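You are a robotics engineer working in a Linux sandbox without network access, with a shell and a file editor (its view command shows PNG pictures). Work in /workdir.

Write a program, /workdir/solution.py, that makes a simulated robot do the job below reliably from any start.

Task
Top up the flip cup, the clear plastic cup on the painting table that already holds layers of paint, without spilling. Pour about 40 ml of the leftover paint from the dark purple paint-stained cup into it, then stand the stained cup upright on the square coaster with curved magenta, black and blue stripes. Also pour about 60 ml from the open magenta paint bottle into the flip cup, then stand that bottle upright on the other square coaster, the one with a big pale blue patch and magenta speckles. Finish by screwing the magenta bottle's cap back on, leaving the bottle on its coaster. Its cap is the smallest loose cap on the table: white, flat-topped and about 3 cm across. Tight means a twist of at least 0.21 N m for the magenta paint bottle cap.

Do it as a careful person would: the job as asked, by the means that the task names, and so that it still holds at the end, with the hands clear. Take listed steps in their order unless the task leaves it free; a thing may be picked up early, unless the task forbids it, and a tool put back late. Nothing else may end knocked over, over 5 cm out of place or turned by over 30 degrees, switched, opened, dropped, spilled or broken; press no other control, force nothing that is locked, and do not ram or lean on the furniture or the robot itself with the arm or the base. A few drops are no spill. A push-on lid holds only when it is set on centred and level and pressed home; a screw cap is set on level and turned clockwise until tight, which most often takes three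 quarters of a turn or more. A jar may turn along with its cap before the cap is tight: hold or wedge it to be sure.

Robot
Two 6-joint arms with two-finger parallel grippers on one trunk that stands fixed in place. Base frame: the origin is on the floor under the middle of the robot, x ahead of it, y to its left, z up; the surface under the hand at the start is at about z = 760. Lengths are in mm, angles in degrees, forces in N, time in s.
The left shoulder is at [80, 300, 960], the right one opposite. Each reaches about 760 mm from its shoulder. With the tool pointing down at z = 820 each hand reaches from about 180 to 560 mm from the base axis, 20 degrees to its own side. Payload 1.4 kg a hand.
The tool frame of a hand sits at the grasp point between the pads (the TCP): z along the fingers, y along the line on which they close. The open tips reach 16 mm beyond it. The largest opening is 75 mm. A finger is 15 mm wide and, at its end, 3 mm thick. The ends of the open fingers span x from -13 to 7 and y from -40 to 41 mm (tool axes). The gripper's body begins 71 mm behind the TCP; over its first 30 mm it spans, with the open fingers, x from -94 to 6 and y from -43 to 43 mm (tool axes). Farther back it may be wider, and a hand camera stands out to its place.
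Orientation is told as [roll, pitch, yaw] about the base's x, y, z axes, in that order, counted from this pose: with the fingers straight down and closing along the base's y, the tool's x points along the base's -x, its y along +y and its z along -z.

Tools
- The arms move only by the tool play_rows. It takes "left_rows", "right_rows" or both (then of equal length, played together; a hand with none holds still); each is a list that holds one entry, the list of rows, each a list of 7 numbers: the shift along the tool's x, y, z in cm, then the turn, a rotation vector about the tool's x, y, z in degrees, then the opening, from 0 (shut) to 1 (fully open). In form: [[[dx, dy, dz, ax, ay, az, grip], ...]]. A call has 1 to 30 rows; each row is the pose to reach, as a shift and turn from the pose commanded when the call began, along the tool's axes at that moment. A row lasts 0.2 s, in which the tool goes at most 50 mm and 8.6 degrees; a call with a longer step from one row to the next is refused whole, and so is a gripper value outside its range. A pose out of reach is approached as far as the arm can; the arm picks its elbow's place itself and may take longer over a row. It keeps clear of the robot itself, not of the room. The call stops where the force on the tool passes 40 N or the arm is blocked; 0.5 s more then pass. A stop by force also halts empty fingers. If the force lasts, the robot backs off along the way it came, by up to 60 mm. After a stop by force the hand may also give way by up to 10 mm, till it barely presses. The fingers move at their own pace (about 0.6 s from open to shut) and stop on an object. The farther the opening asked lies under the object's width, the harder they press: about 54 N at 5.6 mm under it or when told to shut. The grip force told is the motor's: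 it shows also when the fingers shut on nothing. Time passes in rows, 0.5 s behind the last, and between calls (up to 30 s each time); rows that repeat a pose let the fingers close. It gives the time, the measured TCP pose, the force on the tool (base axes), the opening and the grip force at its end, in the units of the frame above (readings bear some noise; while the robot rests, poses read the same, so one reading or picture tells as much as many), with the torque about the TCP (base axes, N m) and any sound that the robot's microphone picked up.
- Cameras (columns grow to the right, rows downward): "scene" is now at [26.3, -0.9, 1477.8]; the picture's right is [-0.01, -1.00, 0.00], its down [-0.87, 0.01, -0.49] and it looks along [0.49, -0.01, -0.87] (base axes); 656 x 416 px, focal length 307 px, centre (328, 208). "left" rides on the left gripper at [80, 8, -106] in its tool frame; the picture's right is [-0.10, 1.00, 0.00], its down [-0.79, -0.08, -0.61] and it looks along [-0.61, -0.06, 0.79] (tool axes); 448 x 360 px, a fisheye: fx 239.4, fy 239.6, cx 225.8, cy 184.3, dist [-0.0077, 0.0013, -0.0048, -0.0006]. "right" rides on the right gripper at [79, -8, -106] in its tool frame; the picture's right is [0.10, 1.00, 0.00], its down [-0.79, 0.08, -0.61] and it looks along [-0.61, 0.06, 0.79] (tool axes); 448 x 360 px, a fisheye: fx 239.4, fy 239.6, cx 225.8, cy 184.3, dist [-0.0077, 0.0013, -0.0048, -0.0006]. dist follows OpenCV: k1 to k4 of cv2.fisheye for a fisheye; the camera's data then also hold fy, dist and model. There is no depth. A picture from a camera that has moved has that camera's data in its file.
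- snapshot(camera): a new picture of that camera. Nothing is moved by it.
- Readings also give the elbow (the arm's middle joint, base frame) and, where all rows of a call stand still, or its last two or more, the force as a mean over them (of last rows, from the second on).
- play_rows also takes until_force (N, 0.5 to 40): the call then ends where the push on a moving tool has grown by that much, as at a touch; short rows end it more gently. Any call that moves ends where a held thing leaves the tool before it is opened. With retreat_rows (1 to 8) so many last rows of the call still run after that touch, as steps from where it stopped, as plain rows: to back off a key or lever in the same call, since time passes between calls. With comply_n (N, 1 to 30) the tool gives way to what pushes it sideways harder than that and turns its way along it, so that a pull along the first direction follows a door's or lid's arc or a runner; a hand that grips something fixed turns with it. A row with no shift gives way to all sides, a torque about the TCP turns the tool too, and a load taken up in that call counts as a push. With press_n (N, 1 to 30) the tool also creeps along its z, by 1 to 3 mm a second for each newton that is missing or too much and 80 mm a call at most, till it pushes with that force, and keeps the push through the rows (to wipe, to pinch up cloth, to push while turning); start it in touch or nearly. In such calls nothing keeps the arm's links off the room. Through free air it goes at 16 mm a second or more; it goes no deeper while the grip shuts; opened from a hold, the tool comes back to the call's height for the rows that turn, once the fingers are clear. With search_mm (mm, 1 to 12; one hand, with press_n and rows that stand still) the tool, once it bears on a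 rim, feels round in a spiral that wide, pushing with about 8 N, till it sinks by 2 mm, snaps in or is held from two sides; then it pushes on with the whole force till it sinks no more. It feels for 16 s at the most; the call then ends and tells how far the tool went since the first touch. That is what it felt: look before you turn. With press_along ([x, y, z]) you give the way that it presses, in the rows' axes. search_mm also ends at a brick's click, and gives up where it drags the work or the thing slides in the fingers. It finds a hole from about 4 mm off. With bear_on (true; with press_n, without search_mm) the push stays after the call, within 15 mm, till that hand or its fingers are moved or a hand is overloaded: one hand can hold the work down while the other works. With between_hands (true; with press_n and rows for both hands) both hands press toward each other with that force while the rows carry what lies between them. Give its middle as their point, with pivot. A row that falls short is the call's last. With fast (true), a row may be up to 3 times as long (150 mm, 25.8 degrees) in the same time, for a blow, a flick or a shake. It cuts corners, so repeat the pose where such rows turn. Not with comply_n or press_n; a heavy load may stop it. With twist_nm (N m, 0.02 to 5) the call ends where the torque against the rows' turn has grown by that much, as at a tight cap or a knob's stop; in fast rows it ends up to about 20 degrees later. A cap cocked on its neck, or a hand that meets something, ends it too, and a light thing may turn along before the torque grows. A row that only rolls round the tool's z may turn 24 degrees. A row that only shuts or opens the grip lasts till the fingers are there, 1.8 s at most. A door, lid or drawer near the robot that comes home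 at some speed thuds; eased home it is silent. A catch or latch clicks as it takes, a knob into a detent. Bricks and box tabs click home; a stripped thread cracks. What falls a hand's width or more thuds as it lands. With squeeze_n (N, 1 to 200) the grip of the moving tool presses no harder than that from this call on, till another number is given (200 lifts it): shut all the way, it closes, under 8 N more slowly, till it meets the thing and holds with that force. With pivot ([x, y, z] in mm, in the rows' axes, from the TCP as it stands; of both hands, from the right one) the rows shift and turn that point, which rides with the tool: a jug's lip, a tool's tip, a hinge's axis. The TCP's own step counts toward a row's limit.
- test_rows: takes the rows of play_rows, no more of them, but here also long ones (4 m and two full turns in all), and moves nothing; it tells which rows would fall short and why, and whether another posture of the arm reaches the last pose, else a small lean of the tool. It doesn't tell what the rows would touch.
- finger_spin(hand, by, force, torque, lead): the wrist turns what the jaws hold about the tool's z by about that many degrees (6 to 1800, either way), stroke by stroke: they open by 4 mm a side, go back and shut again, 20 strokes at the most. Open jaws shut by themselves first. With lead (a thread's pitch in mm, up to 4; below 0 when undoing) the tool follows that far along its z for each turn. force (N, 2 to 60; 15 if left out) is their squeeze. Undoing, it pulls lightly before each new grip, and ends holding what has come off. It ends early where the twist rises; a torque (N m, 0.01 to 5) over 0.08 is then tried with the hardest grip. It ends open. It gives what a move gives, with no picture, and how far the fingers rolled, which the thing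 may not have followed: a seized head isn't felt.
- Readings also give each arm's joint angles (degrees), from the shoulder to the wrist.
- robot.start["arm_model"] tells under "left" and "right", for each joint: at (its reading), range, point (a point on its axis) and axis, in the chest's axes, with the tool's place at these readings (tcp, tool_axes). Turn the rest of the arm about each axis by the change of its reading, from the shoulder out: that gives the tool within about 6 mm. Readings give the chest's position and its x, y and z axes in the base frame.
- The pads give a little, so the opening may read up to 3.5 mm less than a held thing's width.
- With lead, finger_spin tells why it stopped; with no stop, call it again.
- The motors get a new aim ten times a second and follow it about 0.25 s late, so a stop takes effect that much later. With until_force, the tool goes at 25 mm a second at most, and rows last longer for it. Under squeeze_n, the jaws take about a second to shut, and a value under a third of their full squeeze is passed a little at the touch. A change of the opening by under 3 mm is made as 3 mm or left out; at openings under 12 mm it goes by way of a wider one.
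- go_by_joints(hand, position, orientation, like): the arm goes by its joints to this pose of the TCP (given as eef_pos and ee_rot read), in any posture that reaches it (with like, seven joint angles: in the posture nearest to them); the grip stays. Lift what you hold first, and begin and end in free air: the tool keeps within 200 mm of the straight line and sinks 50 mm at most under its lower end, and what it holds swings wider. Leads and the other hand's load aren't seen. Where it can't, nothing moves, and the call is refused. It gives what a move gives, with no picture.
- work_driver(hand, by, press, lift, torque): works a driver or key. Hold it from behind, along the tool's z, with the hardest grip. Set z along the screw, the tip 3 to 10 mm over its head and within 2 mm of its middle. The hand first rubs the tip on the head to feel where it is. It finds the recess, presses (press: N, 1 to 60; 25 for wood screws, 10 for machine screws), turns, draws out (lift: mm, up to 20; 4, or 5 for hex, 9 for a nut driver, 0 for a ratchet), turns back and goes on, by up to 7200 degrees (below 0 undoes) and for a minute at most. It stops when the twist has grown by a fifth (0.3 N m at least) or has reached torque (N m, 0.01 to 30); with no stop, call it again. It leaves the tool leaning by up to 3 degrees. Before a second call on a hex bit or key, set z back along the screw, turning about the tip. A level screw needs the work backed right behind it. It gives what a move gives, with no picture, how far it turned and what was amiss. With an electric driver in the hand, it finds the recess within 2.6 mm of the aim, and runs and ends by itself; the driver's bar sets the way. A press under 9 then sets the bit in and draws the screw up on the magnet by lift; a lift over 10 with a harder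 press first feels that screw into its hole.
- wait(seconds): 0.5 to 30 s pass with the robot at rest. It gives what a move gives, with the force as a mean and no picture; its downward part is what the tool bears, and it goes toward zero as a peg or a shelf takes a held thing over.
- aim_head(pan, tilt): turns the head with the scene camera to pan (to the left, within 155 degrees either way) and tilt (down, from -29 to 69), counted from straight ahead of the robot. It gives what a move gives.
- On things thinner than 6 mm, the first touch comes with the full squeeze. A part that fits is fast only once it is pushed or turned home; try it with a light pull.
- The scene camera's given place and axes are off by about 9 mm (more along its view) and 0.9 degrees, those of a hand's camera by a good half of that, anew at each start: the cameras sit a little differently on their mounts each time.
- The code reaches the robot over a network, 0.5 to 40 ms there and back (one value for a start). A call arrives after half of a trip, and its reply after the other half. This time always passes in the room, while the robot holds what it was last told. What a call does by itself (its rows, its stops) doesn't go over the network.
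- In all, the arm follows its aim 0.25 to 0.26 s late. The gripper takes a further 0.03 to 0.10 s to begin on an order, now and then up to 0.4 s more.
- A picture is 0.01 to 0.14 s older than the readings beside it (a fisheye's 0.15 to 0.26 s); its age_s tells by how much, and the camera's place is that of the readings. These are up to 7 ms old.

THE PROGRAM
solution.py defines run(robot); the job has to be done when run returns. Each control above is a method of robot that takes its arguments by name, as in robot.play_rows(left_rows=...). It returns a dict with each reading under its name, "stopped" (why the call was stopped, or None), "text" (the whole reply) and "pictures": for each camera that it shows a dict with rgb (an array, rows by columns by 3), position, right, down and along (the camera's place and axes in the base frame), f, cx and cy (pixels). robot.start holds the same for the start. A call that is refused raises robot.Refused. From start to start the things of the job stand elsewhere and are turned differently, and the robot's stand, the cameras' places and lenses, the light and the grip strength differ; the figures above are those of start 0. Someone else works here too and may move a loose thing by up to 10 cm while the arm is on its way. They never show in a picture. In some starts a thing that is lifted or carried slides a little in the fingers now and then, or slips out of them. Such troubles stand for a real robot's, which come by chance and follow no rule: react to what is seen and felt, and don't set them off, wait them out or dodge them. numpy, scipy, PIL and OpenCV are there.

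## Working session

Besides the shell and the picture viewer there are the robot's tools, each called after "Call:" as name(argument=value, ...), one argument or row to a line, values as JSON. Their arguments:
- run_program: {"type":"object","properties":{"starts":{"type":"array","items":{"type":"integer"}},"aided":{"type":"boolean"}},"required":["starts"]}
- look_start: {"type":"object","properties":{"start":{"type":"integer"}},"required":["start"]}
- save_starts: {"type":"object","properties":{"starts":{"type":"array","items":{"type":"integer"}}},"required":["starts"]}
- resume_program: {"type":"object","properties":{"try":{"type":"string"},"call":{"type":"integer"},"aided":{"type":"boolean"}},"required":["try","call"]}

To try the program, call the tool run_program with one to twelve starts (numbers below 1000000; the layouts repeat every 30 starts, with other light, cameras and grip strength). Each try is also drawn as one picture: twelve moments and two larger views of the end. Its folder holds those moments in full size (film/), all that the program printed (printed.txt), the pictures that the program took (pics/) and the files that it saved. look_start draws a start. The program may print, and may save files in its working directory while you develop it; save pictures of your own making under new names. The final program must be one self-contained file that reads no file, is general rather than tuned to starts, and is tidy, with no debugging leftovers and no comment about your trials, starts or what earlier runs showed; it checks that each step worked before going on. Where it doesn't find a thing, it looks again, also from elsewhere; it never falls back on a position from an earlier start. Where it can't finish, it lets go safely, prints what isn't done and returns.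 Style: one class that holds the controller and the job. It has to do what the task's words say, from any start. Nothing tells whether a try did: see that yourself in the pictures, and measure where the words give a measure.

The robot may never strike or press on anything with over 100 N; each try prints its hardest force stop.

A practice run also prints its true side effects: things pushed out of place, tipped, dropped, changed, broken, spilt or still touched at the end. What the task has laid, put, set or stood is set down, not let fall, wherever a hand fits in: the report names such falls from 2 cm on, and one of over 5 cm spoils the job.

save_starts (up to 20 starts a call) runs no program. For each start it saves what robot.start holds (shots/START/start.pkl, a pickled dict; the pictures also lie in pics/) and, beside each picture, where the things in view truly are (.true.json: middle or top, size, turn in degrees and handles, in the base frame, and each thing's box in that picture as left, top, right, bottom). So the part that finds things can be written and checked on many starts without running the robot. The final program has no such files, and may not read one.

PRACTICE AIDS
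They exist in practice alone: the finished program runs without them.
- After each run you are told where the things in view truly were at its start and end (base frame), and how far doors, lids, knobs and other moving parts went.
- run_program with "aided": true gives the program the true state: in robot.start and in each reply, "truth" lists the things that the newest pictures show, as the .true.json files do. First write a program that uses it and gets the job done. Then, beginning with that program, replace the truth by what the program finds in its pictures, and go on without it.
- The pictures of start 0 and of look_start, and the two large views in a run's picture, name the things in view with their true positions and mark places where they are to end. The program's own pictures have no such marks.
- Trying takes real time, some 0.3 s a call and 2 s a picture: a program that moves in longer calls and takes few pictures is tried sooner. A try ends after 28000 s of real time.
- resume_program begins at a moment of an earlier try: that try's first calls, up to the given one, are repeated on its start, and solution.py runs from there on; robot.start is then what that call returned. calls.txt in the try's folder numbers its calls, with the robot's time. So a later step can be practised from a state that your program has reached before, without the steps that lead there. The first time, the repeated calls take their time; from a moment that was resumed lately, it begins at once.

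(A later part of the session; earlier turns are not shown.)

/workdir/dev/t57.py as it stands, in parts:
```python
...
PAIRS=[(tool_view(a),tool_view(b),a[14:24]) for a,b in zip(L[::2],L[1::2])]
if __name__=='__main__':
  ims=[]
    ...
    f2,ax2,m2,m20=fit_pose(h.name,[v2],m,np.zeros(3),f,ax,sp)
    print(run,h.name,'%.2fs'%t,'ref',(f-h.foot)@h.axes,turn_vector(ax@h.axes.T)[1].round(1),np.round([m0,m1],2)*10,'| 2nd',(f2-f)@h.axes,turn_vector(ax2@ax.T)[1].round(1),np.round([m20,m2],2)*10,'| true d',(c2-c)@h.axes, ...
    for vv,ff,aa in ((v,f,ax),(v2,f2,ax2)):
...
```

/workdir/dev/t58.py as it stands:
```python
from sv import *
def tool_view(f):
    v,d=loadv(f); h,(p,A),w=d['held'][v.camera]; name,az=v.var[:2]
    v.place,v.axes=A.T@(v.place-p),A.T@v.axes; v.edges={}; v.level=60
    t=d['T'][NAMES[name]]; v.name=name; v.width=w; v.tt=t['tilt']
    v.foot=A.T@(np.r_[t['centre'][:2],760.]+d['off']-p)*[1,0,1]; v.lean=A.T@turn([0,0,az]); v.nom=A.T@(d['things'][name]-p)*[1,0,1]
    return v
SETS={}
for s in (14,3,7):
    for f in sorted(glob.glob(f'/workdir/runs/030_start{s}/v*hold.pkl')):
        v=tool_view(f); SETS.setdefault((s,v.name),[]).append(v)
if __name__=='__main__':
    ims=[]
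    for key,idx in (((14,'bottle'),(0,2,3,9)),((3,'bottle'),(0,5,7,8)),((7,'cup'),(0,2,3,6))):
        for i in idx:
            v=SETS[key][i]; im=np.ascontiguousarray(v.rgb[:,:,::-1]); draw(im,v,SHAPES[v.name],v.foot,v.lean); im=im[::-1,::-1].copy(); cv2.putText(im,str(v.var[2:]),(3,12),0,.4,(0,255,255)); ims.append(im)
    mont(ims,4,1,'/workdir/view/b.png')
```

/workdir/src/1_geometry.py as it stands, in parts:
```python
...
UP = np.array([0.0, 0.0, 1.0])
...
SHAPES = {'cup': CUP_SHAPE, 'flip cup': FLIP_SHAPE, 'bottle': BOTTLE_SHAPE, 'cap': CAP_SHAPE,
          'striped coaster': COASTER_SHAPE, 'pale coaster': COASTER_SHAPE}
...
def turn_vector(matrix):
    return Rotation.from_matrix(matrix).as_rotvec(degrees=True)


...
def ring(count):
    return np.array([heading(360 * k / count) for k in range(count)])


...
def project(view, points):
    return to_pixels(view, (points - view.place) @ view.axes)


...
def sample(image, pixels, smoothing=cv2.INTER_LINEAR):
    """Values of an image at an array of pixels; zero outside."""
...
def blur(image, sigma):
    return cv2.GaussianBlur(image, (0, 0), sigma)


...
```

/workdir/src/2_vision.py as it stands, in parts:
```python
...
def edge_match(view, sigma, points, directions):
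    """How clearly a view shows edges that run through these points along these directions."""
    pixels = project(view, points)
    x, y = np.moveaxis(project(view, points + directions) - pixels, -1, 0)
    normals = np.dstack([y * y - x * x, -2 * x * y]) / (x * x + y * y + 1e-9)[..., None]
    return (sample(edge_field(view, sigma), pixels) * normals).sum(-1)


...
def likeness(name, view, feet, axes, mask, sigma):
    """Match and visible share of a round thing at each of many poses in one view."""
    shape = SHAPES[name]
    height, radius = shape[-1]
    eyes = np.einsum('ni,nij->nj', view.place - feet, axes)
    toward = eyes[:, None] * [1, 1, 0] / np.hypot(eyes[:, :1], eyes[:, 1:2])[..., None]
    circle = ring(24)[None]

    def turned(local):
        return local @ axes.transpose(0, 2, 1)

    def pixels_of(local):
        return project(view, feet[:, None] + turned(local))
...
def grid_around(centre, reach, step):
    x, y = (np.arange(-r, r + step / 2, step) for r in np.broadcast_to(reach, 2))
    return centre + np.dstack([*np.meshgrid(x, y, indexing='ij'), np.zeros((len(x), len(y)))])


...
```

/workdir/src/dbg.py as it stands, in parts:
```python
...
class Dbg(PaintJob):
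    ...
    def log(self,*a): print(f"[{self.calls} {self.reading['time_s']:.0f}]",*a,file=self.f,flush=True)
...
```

View /workdir/view/a.png

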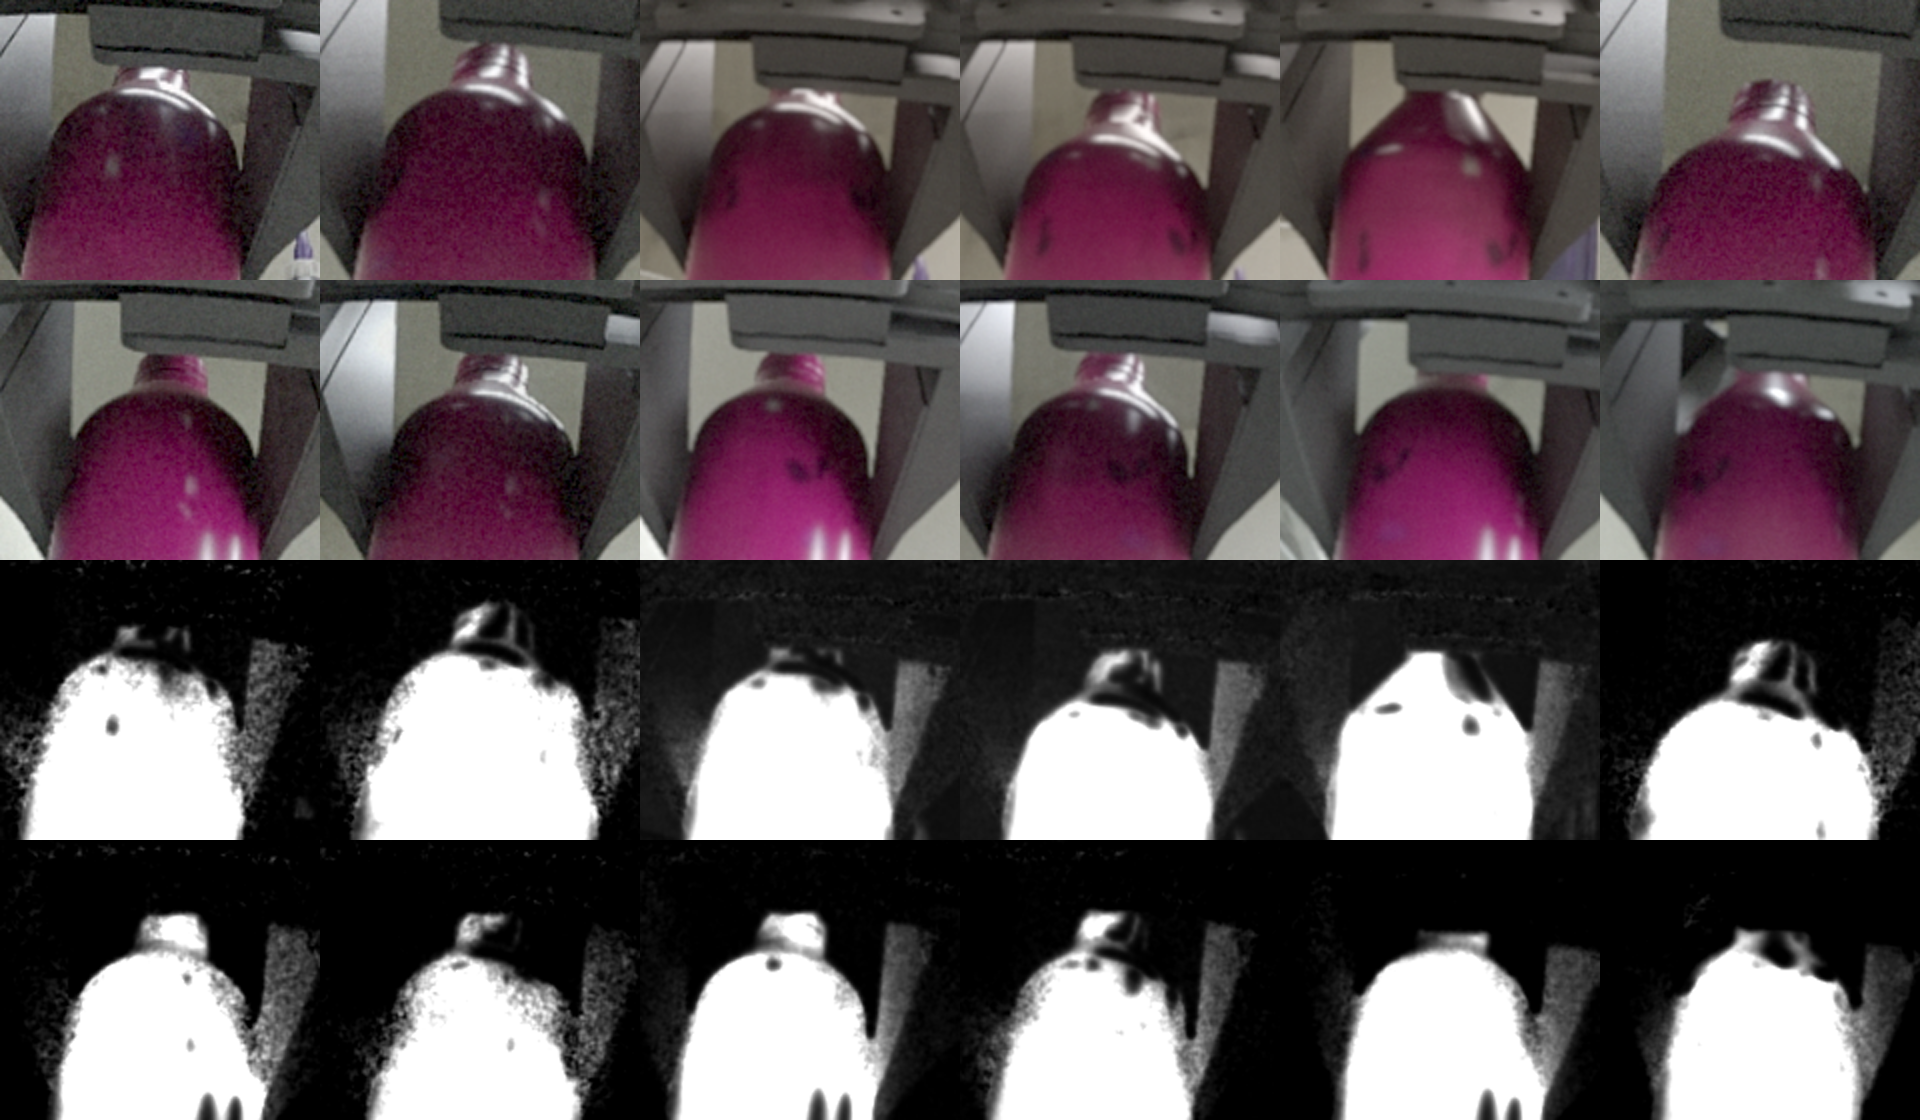

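```bash
cd /workdir/dev; export OMP_NUM_THREADS=1; sed -i "s/^if __name__=='__main__':/if __name__=='__main__':/" t57.py; cat > t60.py <<'E'
from t58 import *
import t57
MODE=sys.argv[1]
def contour(shape,eyes,levels):
    reach=np.hypot(eyes[:,:1],eyes[:,1:2]); radii=np.interp(levels,*shape.T)
    slopes=(np.interp(levels+4,*shape.T)-np.interp(levels-4,*shape.T))/8
    sides=np.arccos(np.clip((radii+slopes*(eyes[:,2:]-levels))/reach,-1,1))
    angles=np.c_[sides,-sides]+np.arctan2(eyes[:,1:2],eyes[:,:1])
    out=np.dstack([np.cos(angles),np.sin(angles),0*angles])
    radii,levels,slopes=(np.r_[a,a][:,None] for a in (radii,levels,slopes))
    return out*radii+levels*UP,(out-slopes*UP)/np.hypot(1,slopes),out*slopes+UP
LV=np.r_[np.arange(22,90,5),np.arange(124,147,2.5)]
def score(name,v,feet,axes,sigma):
    T=lambda x:x@axes.transpose(0,2,1)
    if name=='cup':
        if ('m',sigma) not in v.edges: v.edges['m',sigma]=blur(np.log(v.rgb[...,0].astype(np.float32)+20),sigma)
        m=v.edges['m',sigma]; N=ring(40)[None]; P=N*43.5+123*UP; d=.3+.3*sigma
    else:
        eyes=np.einsum('ni,nij->nj',v.place-feet,axes); P,N,D=contour(SHAPES[name],eyes,LV); d=-(.3+.5*sigma)
        if ('m',sigma) not in v.edges:
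            r,g,b=np.moveaxis(blur(v.rgb.astype(np.float32),sigma),-1,0)
            v.edges['m',sigma]=np.log((r+10)/(g+10)) if 'log' in MODE else (r-g)/(blur(np.maximum(r-g,0),8)+10)*.5
        m=v.edges['m',sigma]
    a,b=(sample(m,project(v,feet[:,None]+T(P+k*d*N))) for k in (1,-1))
    s=np.tanh(float(sys.argv[2])*(a-b)*(a*b!=0)).mean(1)
    if name!='cup' and 'edge' in MODE: s=(s+edge_match(v,sigma,feet[:,None]+T(P),T(D)).mean(1))/2
    return s
def fit(name,v,foot,axes,spread):
    random=np.random.default_rng(0); mean,scatter=np.zeros(len(spread)),np.eye(len(spread))
    for sigma in (3.0,3.0,1.6,1.6,1.0,1.0,0.7,0.7,0.7):
        trials=random.multivariate_normal(mean,scatter,500); trials[0]=mean
        changes=trials@spread; R=Rotation.from_rotvec(changes[:,3:],degrees=True).as_matrix(); feet=changes[:,:3]+R@foot
        match=score(name,v,feet,R@axes,sigma)
        best=trials[np.argsort(0.004*(trials**2).sum(1)-match)[:40]]
        mean,scatter=best.mean(0),1.5*np.cov(best.T)+1e-4*np.eye(len(spread))
    return feet[0],R[0]@axes,match[0],changes[0]
def reference(name,v,foot,axes):
    sp=np.diag([3,3,3,2,2,2.])[:3 if name=='cup' else 6]
    f,a,m,c=fit(name,v,foot,axes,sp); B=axes@a.T
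    return (foot+B@(v.place-f),B@v.axes),m,c
def track(name,v,eye,foot,axes):
    w=SimpleNamespace(**vars(v)); w.place,w.axes=eye
    sp=np.zeros((3,6)); sp[0,:3]=8*axes[:,2]; sp[1,4]=13; sp[2,:3]=3*axes[:,0]
    return fit(name,w,foot,axes,sp[:2 if name=='cup' else 3])
def show(name,f,a,f0,a0):
    H=SHAPES[name][-1,0]; g=(-f0)@a0
    d=((f+a@g)-(f0+a0@g))@a0
    return np.array([turn_vector(a@a0.T)[1],d[0],d[2]])
if __name__=='__main__':
  for (s,name),V in SETS.items():
    if name not in sys.argv[3]: continue
    v0=V[0]; eye,m,c=reference(name,v0,v0.foot,v0.lean); print(s,name,'ref',c,round(m,2)); E=[]
    for v in V:
        t=time.time(); f,a,m,c=track(name,v,eye,v0.foot,v0.lean); t=time.time()-t
        E.append(np.r_[show(name,f,a,v.foot,v.lean),10*m])
    print(np.array(E).T)
  for (v,h,c,A,tt),(v2,h2,c2,A2,tt2),run in t57.PAIRS:
    if h.name not in sys.argv[3]: continue
    eye,m,_=reference(h.name,v,h.foot,h.axes); f,a,m2,_=track(h.name,v2,eye,h.foot,h.axes)
    print(run,show(h.name,f,a,h.foot,h.axes),np.array([m,m2])*10,'true d',(c2-c)@h.axes,'tilt %.1f'%np.degrees(np.arccos((A2@a)[2,2])),tt2,'%.2fs'%t)
E
python3 t60.py log 2 cupbottle; python3 t60.py lin 2 bottle;  python3 t60.py logedge 2 bottle
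```

```text
14 bottle ref [-2.9 -0.3  0.9  0.1 -1.9 -0.5] 0.56
[[ -0.3  -2.   -0.1  -2.3  -1.4   5.9   0.3  -1.8   1.5   6.2  -0.2]
 [ -0.3  -1.5  -1.1  -1.8  -1.2   5.5  -1.   -0.7   1.5   6.2  -0.7]
 [  0.   -1.3   0.6  -4.4  -0.9 -18.7   1.1   0.1   1.1   2.6  -1.5]
 [  5.6   4.9   6.1   5.4   5.7   5.2   4.8   5.1   4.9   5.2   4.7]]
14 cup ref [ 0.1 -0.3 -0.9  0.   0.   0. ] 0.76
[[ 0.1  0.   0.1 -1.7  3.7  1.   0.1 -0.9]
 [ 0.  -0.2 -0.9 -5.3  4.5 -1.8 -2.2 -3.8]
 [ 0.  -2.1  0.3 -0.8 -1.4 -1.3 -1.2  0.4]
 [ 7.6  7.3  7.6  6.1  8.5  7.9  7.4  6.9]]
3 bottle ref [-1.1 -0.7  1.   0.4 -0.2 -0.3] 0.54
[[ -0.6  -2.8  -7.8  -3.   -4.8  -1.1  -2.5  -1.2  -4.1  -8.7  -0.8]
 [  0.3  -0.2  -1.2  -1.5  -4.4  -1.2  -1.2  -0.1  -2.6  -5.4  -1. ]
 [ -0.9   0.   -1.8  -3.7  -6.3  -0.8  -3.1  -1.6 -10.8  -5.1  -0.6]
 [  5.    4.5   4.3   5.    5.3   5.4   5.2   4.8   4.9   4.5   5.3]]
3 cup ref [0.2 0.6 0.2 0.  0.  0. ] 0.73
[[ 0.1 -0.3 -0.3 -3.4  3.3  0.4  0.5 -1.9]
 [ 0.  -0.1 -1.7 -7.   3.2 -2.4 -2.1 -2.2]
 [-0.  -1.   0.4 -1.8  0.2 -0.4 -0.5 -0.3]
 [ 7.3  7.   7.1  5.   8.2  7.4  7.   5.8]]
7 bottle ref [-1.1  0.2  0.5  0.  -1.2  0. ] 0.55
[[-1.9 -0.7  0.3 -1.6 -2.6  1.5 -0.  -2.   0.1 -0.7 -0.9]
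 [-1.   0.8  0.6 -0.6 -2.3  1.6 -1.   1.2  1.9  0.8  0.2]
 [-2.8  0.4  1.  -1.4 -3.2  2.8 -2.1  0.3  1.2  0.1 -1.7]
 [ 5.4  5.5  5.7  5.5  5.7  5.6  5.   5.3  5.6  5.8  5.5]]
7 cup ref [-0.6 -0.3 -1.3  0.   0.   0. ] 0.66
[[ 0.1 -0.1  0.3 -1.5  2.6 -1.2 -1.5 -4.1]
 [-0.  -0.5 -1.8 -5.1  0.5 -3.9 -5.3 -6.5]
 [ 0.  -1.2  0.4 -1.2 -0.4 -0.4 -0.4 -0.4]
 [ 6.6  6.5  7.5  5.3  7.3  5.9  5.6  5.1]]
019_start0 [ 0.3  0.  -0.4] [5.9 5.7] true d [-0.4  1.1  2.3] tilt 4.6 4 0.03s
019_start0 [ -0.8   1.9 -19.8] [5.8 4.8] true d [ 1.  -0.2 -0.1] tilt 5.4 5 0.03s
019_start1 [ 0.1 -0.  -0.3] [7.3 6.8] true d [-1.3  2.1  3. ] tilt 2.1 2 0.03s
019_start1 [  2.7   1.1 -18.6] [6.  5.5] true d [ 0.  -1.1  0.5] tilt 3.1 2 0.03s
019_start2 [ 0.1 -0.  -0.1] [6.4 6.6] true d [-0.4  2.2  3.4] tilt 4.0 4 0.03s
019_start2 [-1.8  1.7  2.3] [5.1 5.1] true d [-0.9 -5.1 -4.4] tilt 0.7 5 0.03s
019_start3 [ 0.1 -0.  -0.2] [6.9 6.5] true d [-2.2  2.1  6.1] tilt 2.0 2 0.03s
019_start3 [0.1 0.4 1. ] [6.7 5.7] true d [ 2.7  0.9 -0.7] tilt 3.9 4 0.03s
020_start0 [ 0.3  0.  -0.5] [6.  5.9] true d [-1.8  1.4  4.3] tilt 7.6 8 0.03s
020_start0 [0.1 0.1 1.3] [5.3 5.4] true d [1.8 0.6 0.3] tilt 4.7 6 0.03s
020_start2 [ 1.  -0.   1.1] [6.4 6.1] true d [-1.9  2.8  6.2] tilt 1.8 4 0.03s
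020_start2 [-8.8 -0.1 -6.9] [6.8 5.8] true d [ 1.8 -3.7 -9.6] tilt 11.9 11 0.03s
020_start4 [-1.9  0.   5.1] [6.  5.1] true d [2.  0.4 8.4] tilt 2.4 3 0.03s
020_start4 [-5.8 -0.8 -8.2] [5.1 5.2] true d [-3.4 -2.6 -8. ] tilt 12.1 8 0.03s
020_start6 [ 0.1  0.  -0.2] [6.5 6.1] true d [-0.   0.   0.7] tilt 1.5 2 0.03s
020_start6 [-0.4  0.1 -1.2] [6.4 5.4] true d [-1.4 -0.2 -4.3] tilt 0.8 1 0.03s
14 bottle ref [-1.9 -0.5 -1.3  0.1 -1.  -0.6] 0.42
[[-0.2  2.8  2.4 -0.4 -1.6 -0.3  1.9  2.5  4.5  4.9  1.7]
 [-0.1  0.9  1.4 -1.  -2.4  0.2 -1.3 -0.   2.3  1.1 -0.7]
 [ 0.1  1.1  2.8 -1.7 -3.7 -1.7 -0.5  1.5  2.5  0.1 -0.9]
 [ 4.2  3.4  4.1  4.1  4.1  4.1  3.2  3.6  3.3  3.1  3.3]]
3 bottle ref [ 0.1 -1.4 -2.4 -0.1 -0.4  0. ] 0.38
[[-0.   5.2  8.3 -0.4  0.1  0.2 -1.3  2.1  1.3  6.   1. ]
 [-0.   3.4  6.2 -1.1 -0.6 -0.1 -1.6  0.9 -0.1  1.4  0.2]
 [-0.   5.1  9.  -2.6 -0.  -0.7 -2.9  0.3 -1.3 -1.1 -0.1]
 [ 3.8  3.   2.6  3.6  3.7  3.7  3.6  3.5  3.3  2.9  3.8]]
7 bottle ref [ 0.8 -0.  -1.7  0.   0.2 -0.2] 0.31
[[ -0.3   0.4   1.7  -1.3  -1.9   2.5   2.4  -0.3  -3.4  -0.3   0. ]
 [ -0.4   0.8   2.   -1.   -2.4   2.5   0.9   0.5  -2.3   0.5   0.4]
 [ -0.3   2.6   3.8  -1.   -2.6   6.3   3.8   1.4 -12.5   0.6   0.6]
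 [  3.1   3.1   3.1   3.1   3.2   3.2   2.8   2.9   3.    2.8   3.3]]
019_start0 [0.9 0.4 1.3] [4.3 4.3] true d [ 1.  -0.2 -0.1] tilt 3.7 5 0.07s
019_start1 [-0.5 -1.6 -2.7] [3.6 3.9] true d [ 0.  -1.1  0.5] tilt 1.5 2 0.07s
019_start2 [-5.3 -0.9 -0.7] [3.4 3.7] true d [-0.9 -5.1 -4.4] tilt 3.8 5 0.07s
019_start3 [ 0.2 -0.3  0.3] [4.6 4.2] true d [ 2.7  0.9 -0.7] tilt 3.9 4 0.07s
020_start0 [-3.  -2.9 -5.7] [4.3 4.4] true d [1.8 0.6 0.3] tilt 7.9 6 0.07s
020_start2 [-9.1 -1.4 -7.8] [4.7 4.4] true d [ 1.8 -3.7 -9.6] tilt 12.2 11 0.07s
020_start4 [ 1.4  0.1 -5.2] [4.5 3.7] true d [-3.4 -2.6 -8. ] tilt 4.9 8 0.07s
020_start6 [-1.  -0.9 -1.7] [4.6 4.6] true d [-1.4 -0.2 -4.3] tilt 1.4 1 0.07s
14 bottle ref [-2.9 -0.7 -0.4  0.2 -2.7 -0.1] 0.85
[[-0.5 -0.2  0.8 -0.2 -1.2  0.5  0.2 -0.3  2.6  1.7 -0.9]
 [-0.2 -0.7 -0.3  0.1 -1.5  0.8 -1.3  0.   3.5  3.4 -1.2]
 [-0.1 -0.4  0.7 -0.6 -1.9  0.1  0.1  0.7  2.4  0.9 -1.9]
 [ 8.6  7.6  8.4  8.6  8.8  8.3  6.8  7.5  7.1  7.   7.5]]
3 bottle ref [-0.5 -1.5 -1.  -0.7 -2.1  0.4] 0.8
[[-1.2  2.3  2.7 -0.7 -1.2 -0.7  0.2  0.2  4.7 -4.4 -0.5]
 [-0.9  1.8  6.6 -0.8 -2.1 -0.8  0.4  0.5  4.  -2.1 -0.7]
 [-1.5  2.6  5.5 -1.8 -2.3 -0.5 -0.2 -0.4  2.3 -1.9 -1.6]
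 [ 8.1  6.5  5.6  7.2  8.   7.4  7.6  7.1  7.1  6.5  6.6]]
7 bottle ref [-3.1 -0.2 -0.5 -0.1 -1.6  0.4] 1.14
[[-0.  -1.4  0.8 -2.6 -1.7  0.9 -0.1 -0.9  0.1 -1.5 -0.9]
 [ 0.3 -0.5  0.9 -1.3 -1.4  1.2  0.4  0.5  0.9 -1.  -0.1]
 [ 0.3 -1.3  0.7 -4.2 -2.4  1.5 -0.1 -1.  -1.2 -1.9 -2.7]
 [11.3 11.4 11.  10.9 11.7 11.3 10.4 10.8 10.5 10.4 11.2]]
019_start0 [-1.  -0.6  0.2] [9.9 8.2] true d [ 1.  -0.2 -0.1] tilt 5.6 5 0.16s
019_start1 [  2.7   1.9 -18.3] [11.7  7.7] true d [ 0.  -1.1  0.5] tilt 3.1 2 0.16s
019_start2 [-2.9  2.6  1.7] [10.1  8.9] true d [-0.9 -5.1 -4.4] tilt 1.5 5 0.16s
019_start3 [-0.   0.1  1.9] [9.  7.6] true d [ 2.7  0.9 -0.7] tilt 4.1 4 0.16s
020_start0 [-3.1 -2.4 -3.2] [9.2 8.2] true d [1.8 0.6 0.3] tilt 8.0 6 0.16s
020_start2 [-8.3  0.1 -6.5] [11.2  9.8] true d [ 1.8 -3.7 -9.6] tilt 11.4 11 0.16s
020_start4 [-5.  -2.  -9.6] [11.  11.3] true d [-3.4 -2.6 -8. ] tilt 11.3 8 0.16s
020_start6 [-1.8 -2.4 -1.9] [10.4 11.6] true d [-1.4 -0.2 -4.3] tilt 2.2 1 0.16s
```

```bash
cd /workdir/dev; export OMP_NUM_THREADS=1; cat > t61.py <<'E'
import t60
from t60 import *
def track(name,v,eye,foot,axes):
    w=SimpleNamespace(**vars(v)); w.place,w.axes=eye; best=np.zeros(3)
    for reach,step,sigma in (((36,21),1.5,1.6),(2,.25,float(sys.argv[4]))):
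        c=grid_around(best,reach,step).reshape(-1,3)
        R=Rotation.from_rotvec(c[:,:1]*[0,1,0],degrees=True).as_matrix(); feet=np.einsum('nij,nj->ni',R,foot+c[:,1:2]*axes[:,2])
        m=score(name,w,feet,R@axes,sigma); k=m.argmax(); best=c[k]
    return feet[k],R[k]@axes,m[k],best
for (s,name),V in SETS.items():
    if name not in sys.argv[3]: continue
    v0=V[0]; eye,m,c=reference(name,v0,v0.foot,v0.lean); E=[]
    for v in V:
        t=time.time(); f,a,m,c=track(name,v,eye,v0.foot,v0.lean); t=time.time()-t
        E.append(np.r_[show(name,f,a,v.foot,v.lean),10*m])
    print(np.array(E).T[[0,2,3]])
for (v,h,c,A,tt),(v2,h2,c2,A2,tt2),run in t57.PAIRS:
    if h.name not in sys.argv[3]: continue
    eye,m,_=reference(h.name,v,h.foot,h.axes); f,a,m2,_=track(h.name,v2,eye,h.foot,h.axes)
    print(run,show(h.name,f,a,h.foot,h.axes),np.array([m,m2])*10,'true d',(c2-c)@h.axes,'tilt %.1f'%np.degrees(np.arccos((A2@a)[2,2])),tt2,'%.2fs'%t)
E
for m in log logedge linedge lin; do echo $m; python3 t61.py $m 2 bottle 1.0; done
```

```text
log
[[ -0.5  -0.5   0.6  -0.5  -5.    6.2   0.4  -1.1   0.6  -0.9   1.8]
 [  0.2   0.6   1.2  -0.9  -6.2 -18.7   1.3   0.9   1.    0.2   0.7]
 [  6.1   5.6   6.5   5.8   5.8   5.7   5.2   5.7   5.5   5.6   5.1]]
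[[ -0.3  -1.3  -4.2  -0.5  -6.3   5.3  -0.8  -2.   -0.3  -5.   -0.5]
 [  0.    0.5   0.7  -0.   -6.9 -10.4  -0.2  -1.2 -10.4  -0.2   0.4]
 [  5.9   5.    4.6   5.5   5.7   4.8   5.8   5.5   5.4   5.    5.7]]
[[ -0.5  -1.1   1.1  -0.9  -5.2   5.6   0.5  -1.7  -1.3  -0.9  -0.5]
 [ -0.2  -0.    1.6   0.6  -7.1 -12.7   0.4   0.4   0.3   0.1  -1. ]
 [  6.    6.2   6.2   6.1   6.1   5.5   5.7   6.    6.2   6.4   6.2]]
019_start0 [ -2.7   1.  -20.2] [5.8 5.3] true d [ 1.  -0.2 -0.1] tilt 7.4 5 0.02s
019_start1 [  0.8  -0.3 -20.5] [6. 6.] true d [ 0.  -1.1  0.5] tilt 1.6 2 0.02s
019_start2 [-4.   0.1 -1. ] [5.1 5.7] true d [-0.9 -5.1 -4.4] tilt 2.5 5 0.02s
019_start3 [-1.  -0.   0.5] [6.7 6.1] true d [ 2.7  0.9 -0.7] tilt 5.1 4 0.02s
020_start0 [ 0.  -0.   1.3] [5.3 5.9] true d [1.8 0.6 0.3] tilt 4.9 6 0.02s
020_start2 [-7.8  0.7 -5.2] [6.8 6.4] true d [ 1.8 -3.7 -9.6] tilt 10.8 11 0.02s
020_start4 [-3.5  0.4 -6.2] [5.1 5.7] true d [-3.4 -2.6 -8. ] tilt 9.8 8 0.02s
020_start6 [-0.3 -0.   0.2] [6.4 6.1] true d [-1.4 -0.2 -4.3] tilt 0.7 1 0.02s
logedge
[[ -0.7  -0.5   0.9   0.   -5.8   6.   -0.4  -0.9   0.3  -1.9   1. ]
 [ -0.2  -0.2   1.   -0.2  -6.8 -20.2   0.8   0.4   1.2  -0.5   0.2]
 [  7.    6.5   7.    7.    6.7   6.    5.9   6.5   6.1   6.3   6.1]]
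[[-0.3  0.9 -2.9 -0.7 -6.3  6.8 -1.  -1.5  0.2 -1.   0.2]
 [ 0.   1.9  0.4 -0.5 -8.7  6.6 -0.7 -1.4 -0.4 -1.2 -1.4]
 [ 6.9  5.9  5.4  6.5  6.3  5.3  6.7  6.5  6.4  6.3  6.3]]
[[-0.5 -1.6  1.1 -0.9 -4.9  6.1 -0.5 -1.5 -0.8  0.4 -0.8]
 [-1.  -1.   1.3  0.1 -8.3  9.7 -0.6 -1.1 -1.5 -1.4 -2.7]
 [ 7.2  7.5  7.4  7.3  7.2  6.9  7.2  7.4  7.5  7.7  7.4]]
019_start0 [-1.  -0.   0.5] [9.9 6.7] true d [ 1.  -0.2 -0.1] tilt 5.6 5 0.08s
019_start1 [0.5 0.  2. ] [11.7  7.1] true d [ 0.  -1.1  0.5] tilt 1.5 2 0.08s
019_start2 [-3.5  0.  -0.5] [10.1  6.8] true d [-0.9 -5.1 -4.4] tilt 2.1 5 0.08s
019_start3 [-0.2 -0.   1.7] [9.  6.7] true d [ 2.7  0.9 -0.7] tilt 4.3 4 0.08s
020_start0 [-1.  -0.   0.7] [9.2 6.7] true d [1.8 0.6 0.3] tilt 5.9 6 0.08s
020_start2 [-8.5  0.9 -5.9] [11.2  7.3] true d [ 1.8 -3.7 -9.6] tilt 11.6 11 0.08s
020_start4 [-2.7  0.3 -6.7] [11.   7.5] true d [-3.4 -2.6 -8. ] tilt 9.0 8 0.08s
020_start6 [ -1.    0.4 -21.5] [10.4  6.9] true d [-1.4 -0.2 -4.3] tilt 1.4 1 0.08s
linedge
[[-0.2 -0.2  0.4  0.3 -4.3  8.5  0.4  0.4  0.3 -3.2  1. ]
 [ 0.  -0.4  1.5  0.1 -6.7 12.2  0.5  0.1  1.5 -0.7  1. ]
 [ 6.1  5.3  5.9  6.2  5.8  4.9  4.9  5.5  5.1  5.   5. ]]
[[-0.3  2.4  4.3 -0.7 -5.   6.6  0.7 -0.7  0.5 -3.5  0.2]
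 [ 0.   1.2  0.3 -0.3 -7.8  7.8 -0.4 -1.9 -0.4 -9.9 -0.4]
 [ 6.   4.6  4.1  5.6  5.4  4.2  5.8  5.5  5.3  4.7  5.4]]
[[  0.2  -0.1   0.6   0.1  -4.9   6.3   0.   -0.5  -1.3   0.6  -0.8]
 [  0.    0.2   1.8  -0.4  -7.   10.4  -1.6   0.4 -14.7  -1.2  -2. ]
 [  6.    6.1   5.9   6.    5.6   5.7   5.2   5.7   5.9   5.9   6.2]]
019_start0 [0.  0.  0.7] [9.9 6.3] true d [ 1.  -0.2 -0.1] tilt 4.6 5 0.08s
019_start1 [1.3 0.  2. ] [11.5  6.3] true d [ 0.  -1.1  0.5] tilt 2.0 2 0.08s
019_start2 [-3.7  0.1 -1. ] [10.  6.] true d [-0.9 -5.1 -4.4] tilt 2.3 5 0.08s
019_start3 [0.3 0.  2.2] [8.3 5.9] true d [ 2.7  0.9 -0.7] tilt 3.8 4 0.08s
020_start0 [-0.8  0.  -0.2] [9.4 6.1] true d [1.8 0.6 0.3] tilt 5.6 6 0.08s
020_start2 [-6.8  0.7 -5.7] [10.6  6.4] true d [ 1.8 -3.7 -9.6] tilt 9.8 11 0.08s
020_start4 [-1.   0.1 -6.5] [11.5  6.4] true d [-3.4 -2.6 -8. ] tilt 7.3 8 0.08s
020_start6 [ 0.  -0.   0.2] [10.5  6.7] true d [-1.4 -0.2 -4.3] tilt 0.5 1 0.08s
lin
[[  0.    1.5   1.6   1.3  -4.    6.2   3.1   2.4   3.3   4.3   2.5]
 [  0.3  -0.4   0.2   3.3  -7.4 -18.7   1.8   1.6   2.2   0.1   3.7]
 [  4.5   3.7   4.3   4.4   4.1   3.4   3.4   3.9   3.6   3.5   3.6]]
[[  0.    3.4   4.8  -0.2  -5.5  11.1   0.7  -0.2   1.7   4.5   0.7]
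 [  0.    0.6   0.2  -2.3  -9.6  14.1   1.3  -2.4 -16.2  -7.   -0.4]
 [  4.1   3.3   2.8   3.8   3.7   3.2   3.9   3.7   3.7   3.2   4.1]]
[[  0.2  -0.3   1.3   0.6  -4.4   7.6   1.3  -0.2  -0.    0.6  -0.3]
 [  0.    2.    3.3   2.3  -7.2  14.2   3.1   1.4 -11.7 -10.4   0.3]
 [  3.4   3.4   3.5   3.4   3.3   3.    3.1   3.3   3.3   3.2   3.6]]
019_start0 [0.7 0.  1. ] [4.3 4.6] true d [ 1.  -0.2 -0.1] tilt 3.9 5 0.03s
019_start1 [1.3 0.  0.5] [3.6 4.2] true d [ 0.  -1.1  0.5] tilt 2.0 2 0.03s
019_start2 [-4.  -0.1  0.7] [3.4 4.1] true d [-0.9 -5.1 -4.4] tilt 2.5 5 0.03s
019_start3 [0.5 0.  0.2] [4.6 4.6] true d [ 2.7  0.9 -0.7] tilt 3.6 4 0.03s
020_start0 [ 0.3 -0.  -1.2] [4.3 4.6] true d [1.8 0.6 0.3] tilt 4.6 6 0.03s
020_start2 [-6.8  0.6 -4.7] [4.7 4.7] true d [ 1.8 -3.7 -9.6] tilt 9.8 11 0.03s
020_start4 [ 0.8 -0.1 -5.7] [4.5 4.2] true d [-3.4 -2.6 -8. ] tilt 5.6 8 0.03s
020_start6 [ 0.   0.  -0.2] [4.6 4.9] true d [-1.4 -0.2 -4.3] tilt 0.5 1 0.03s
```

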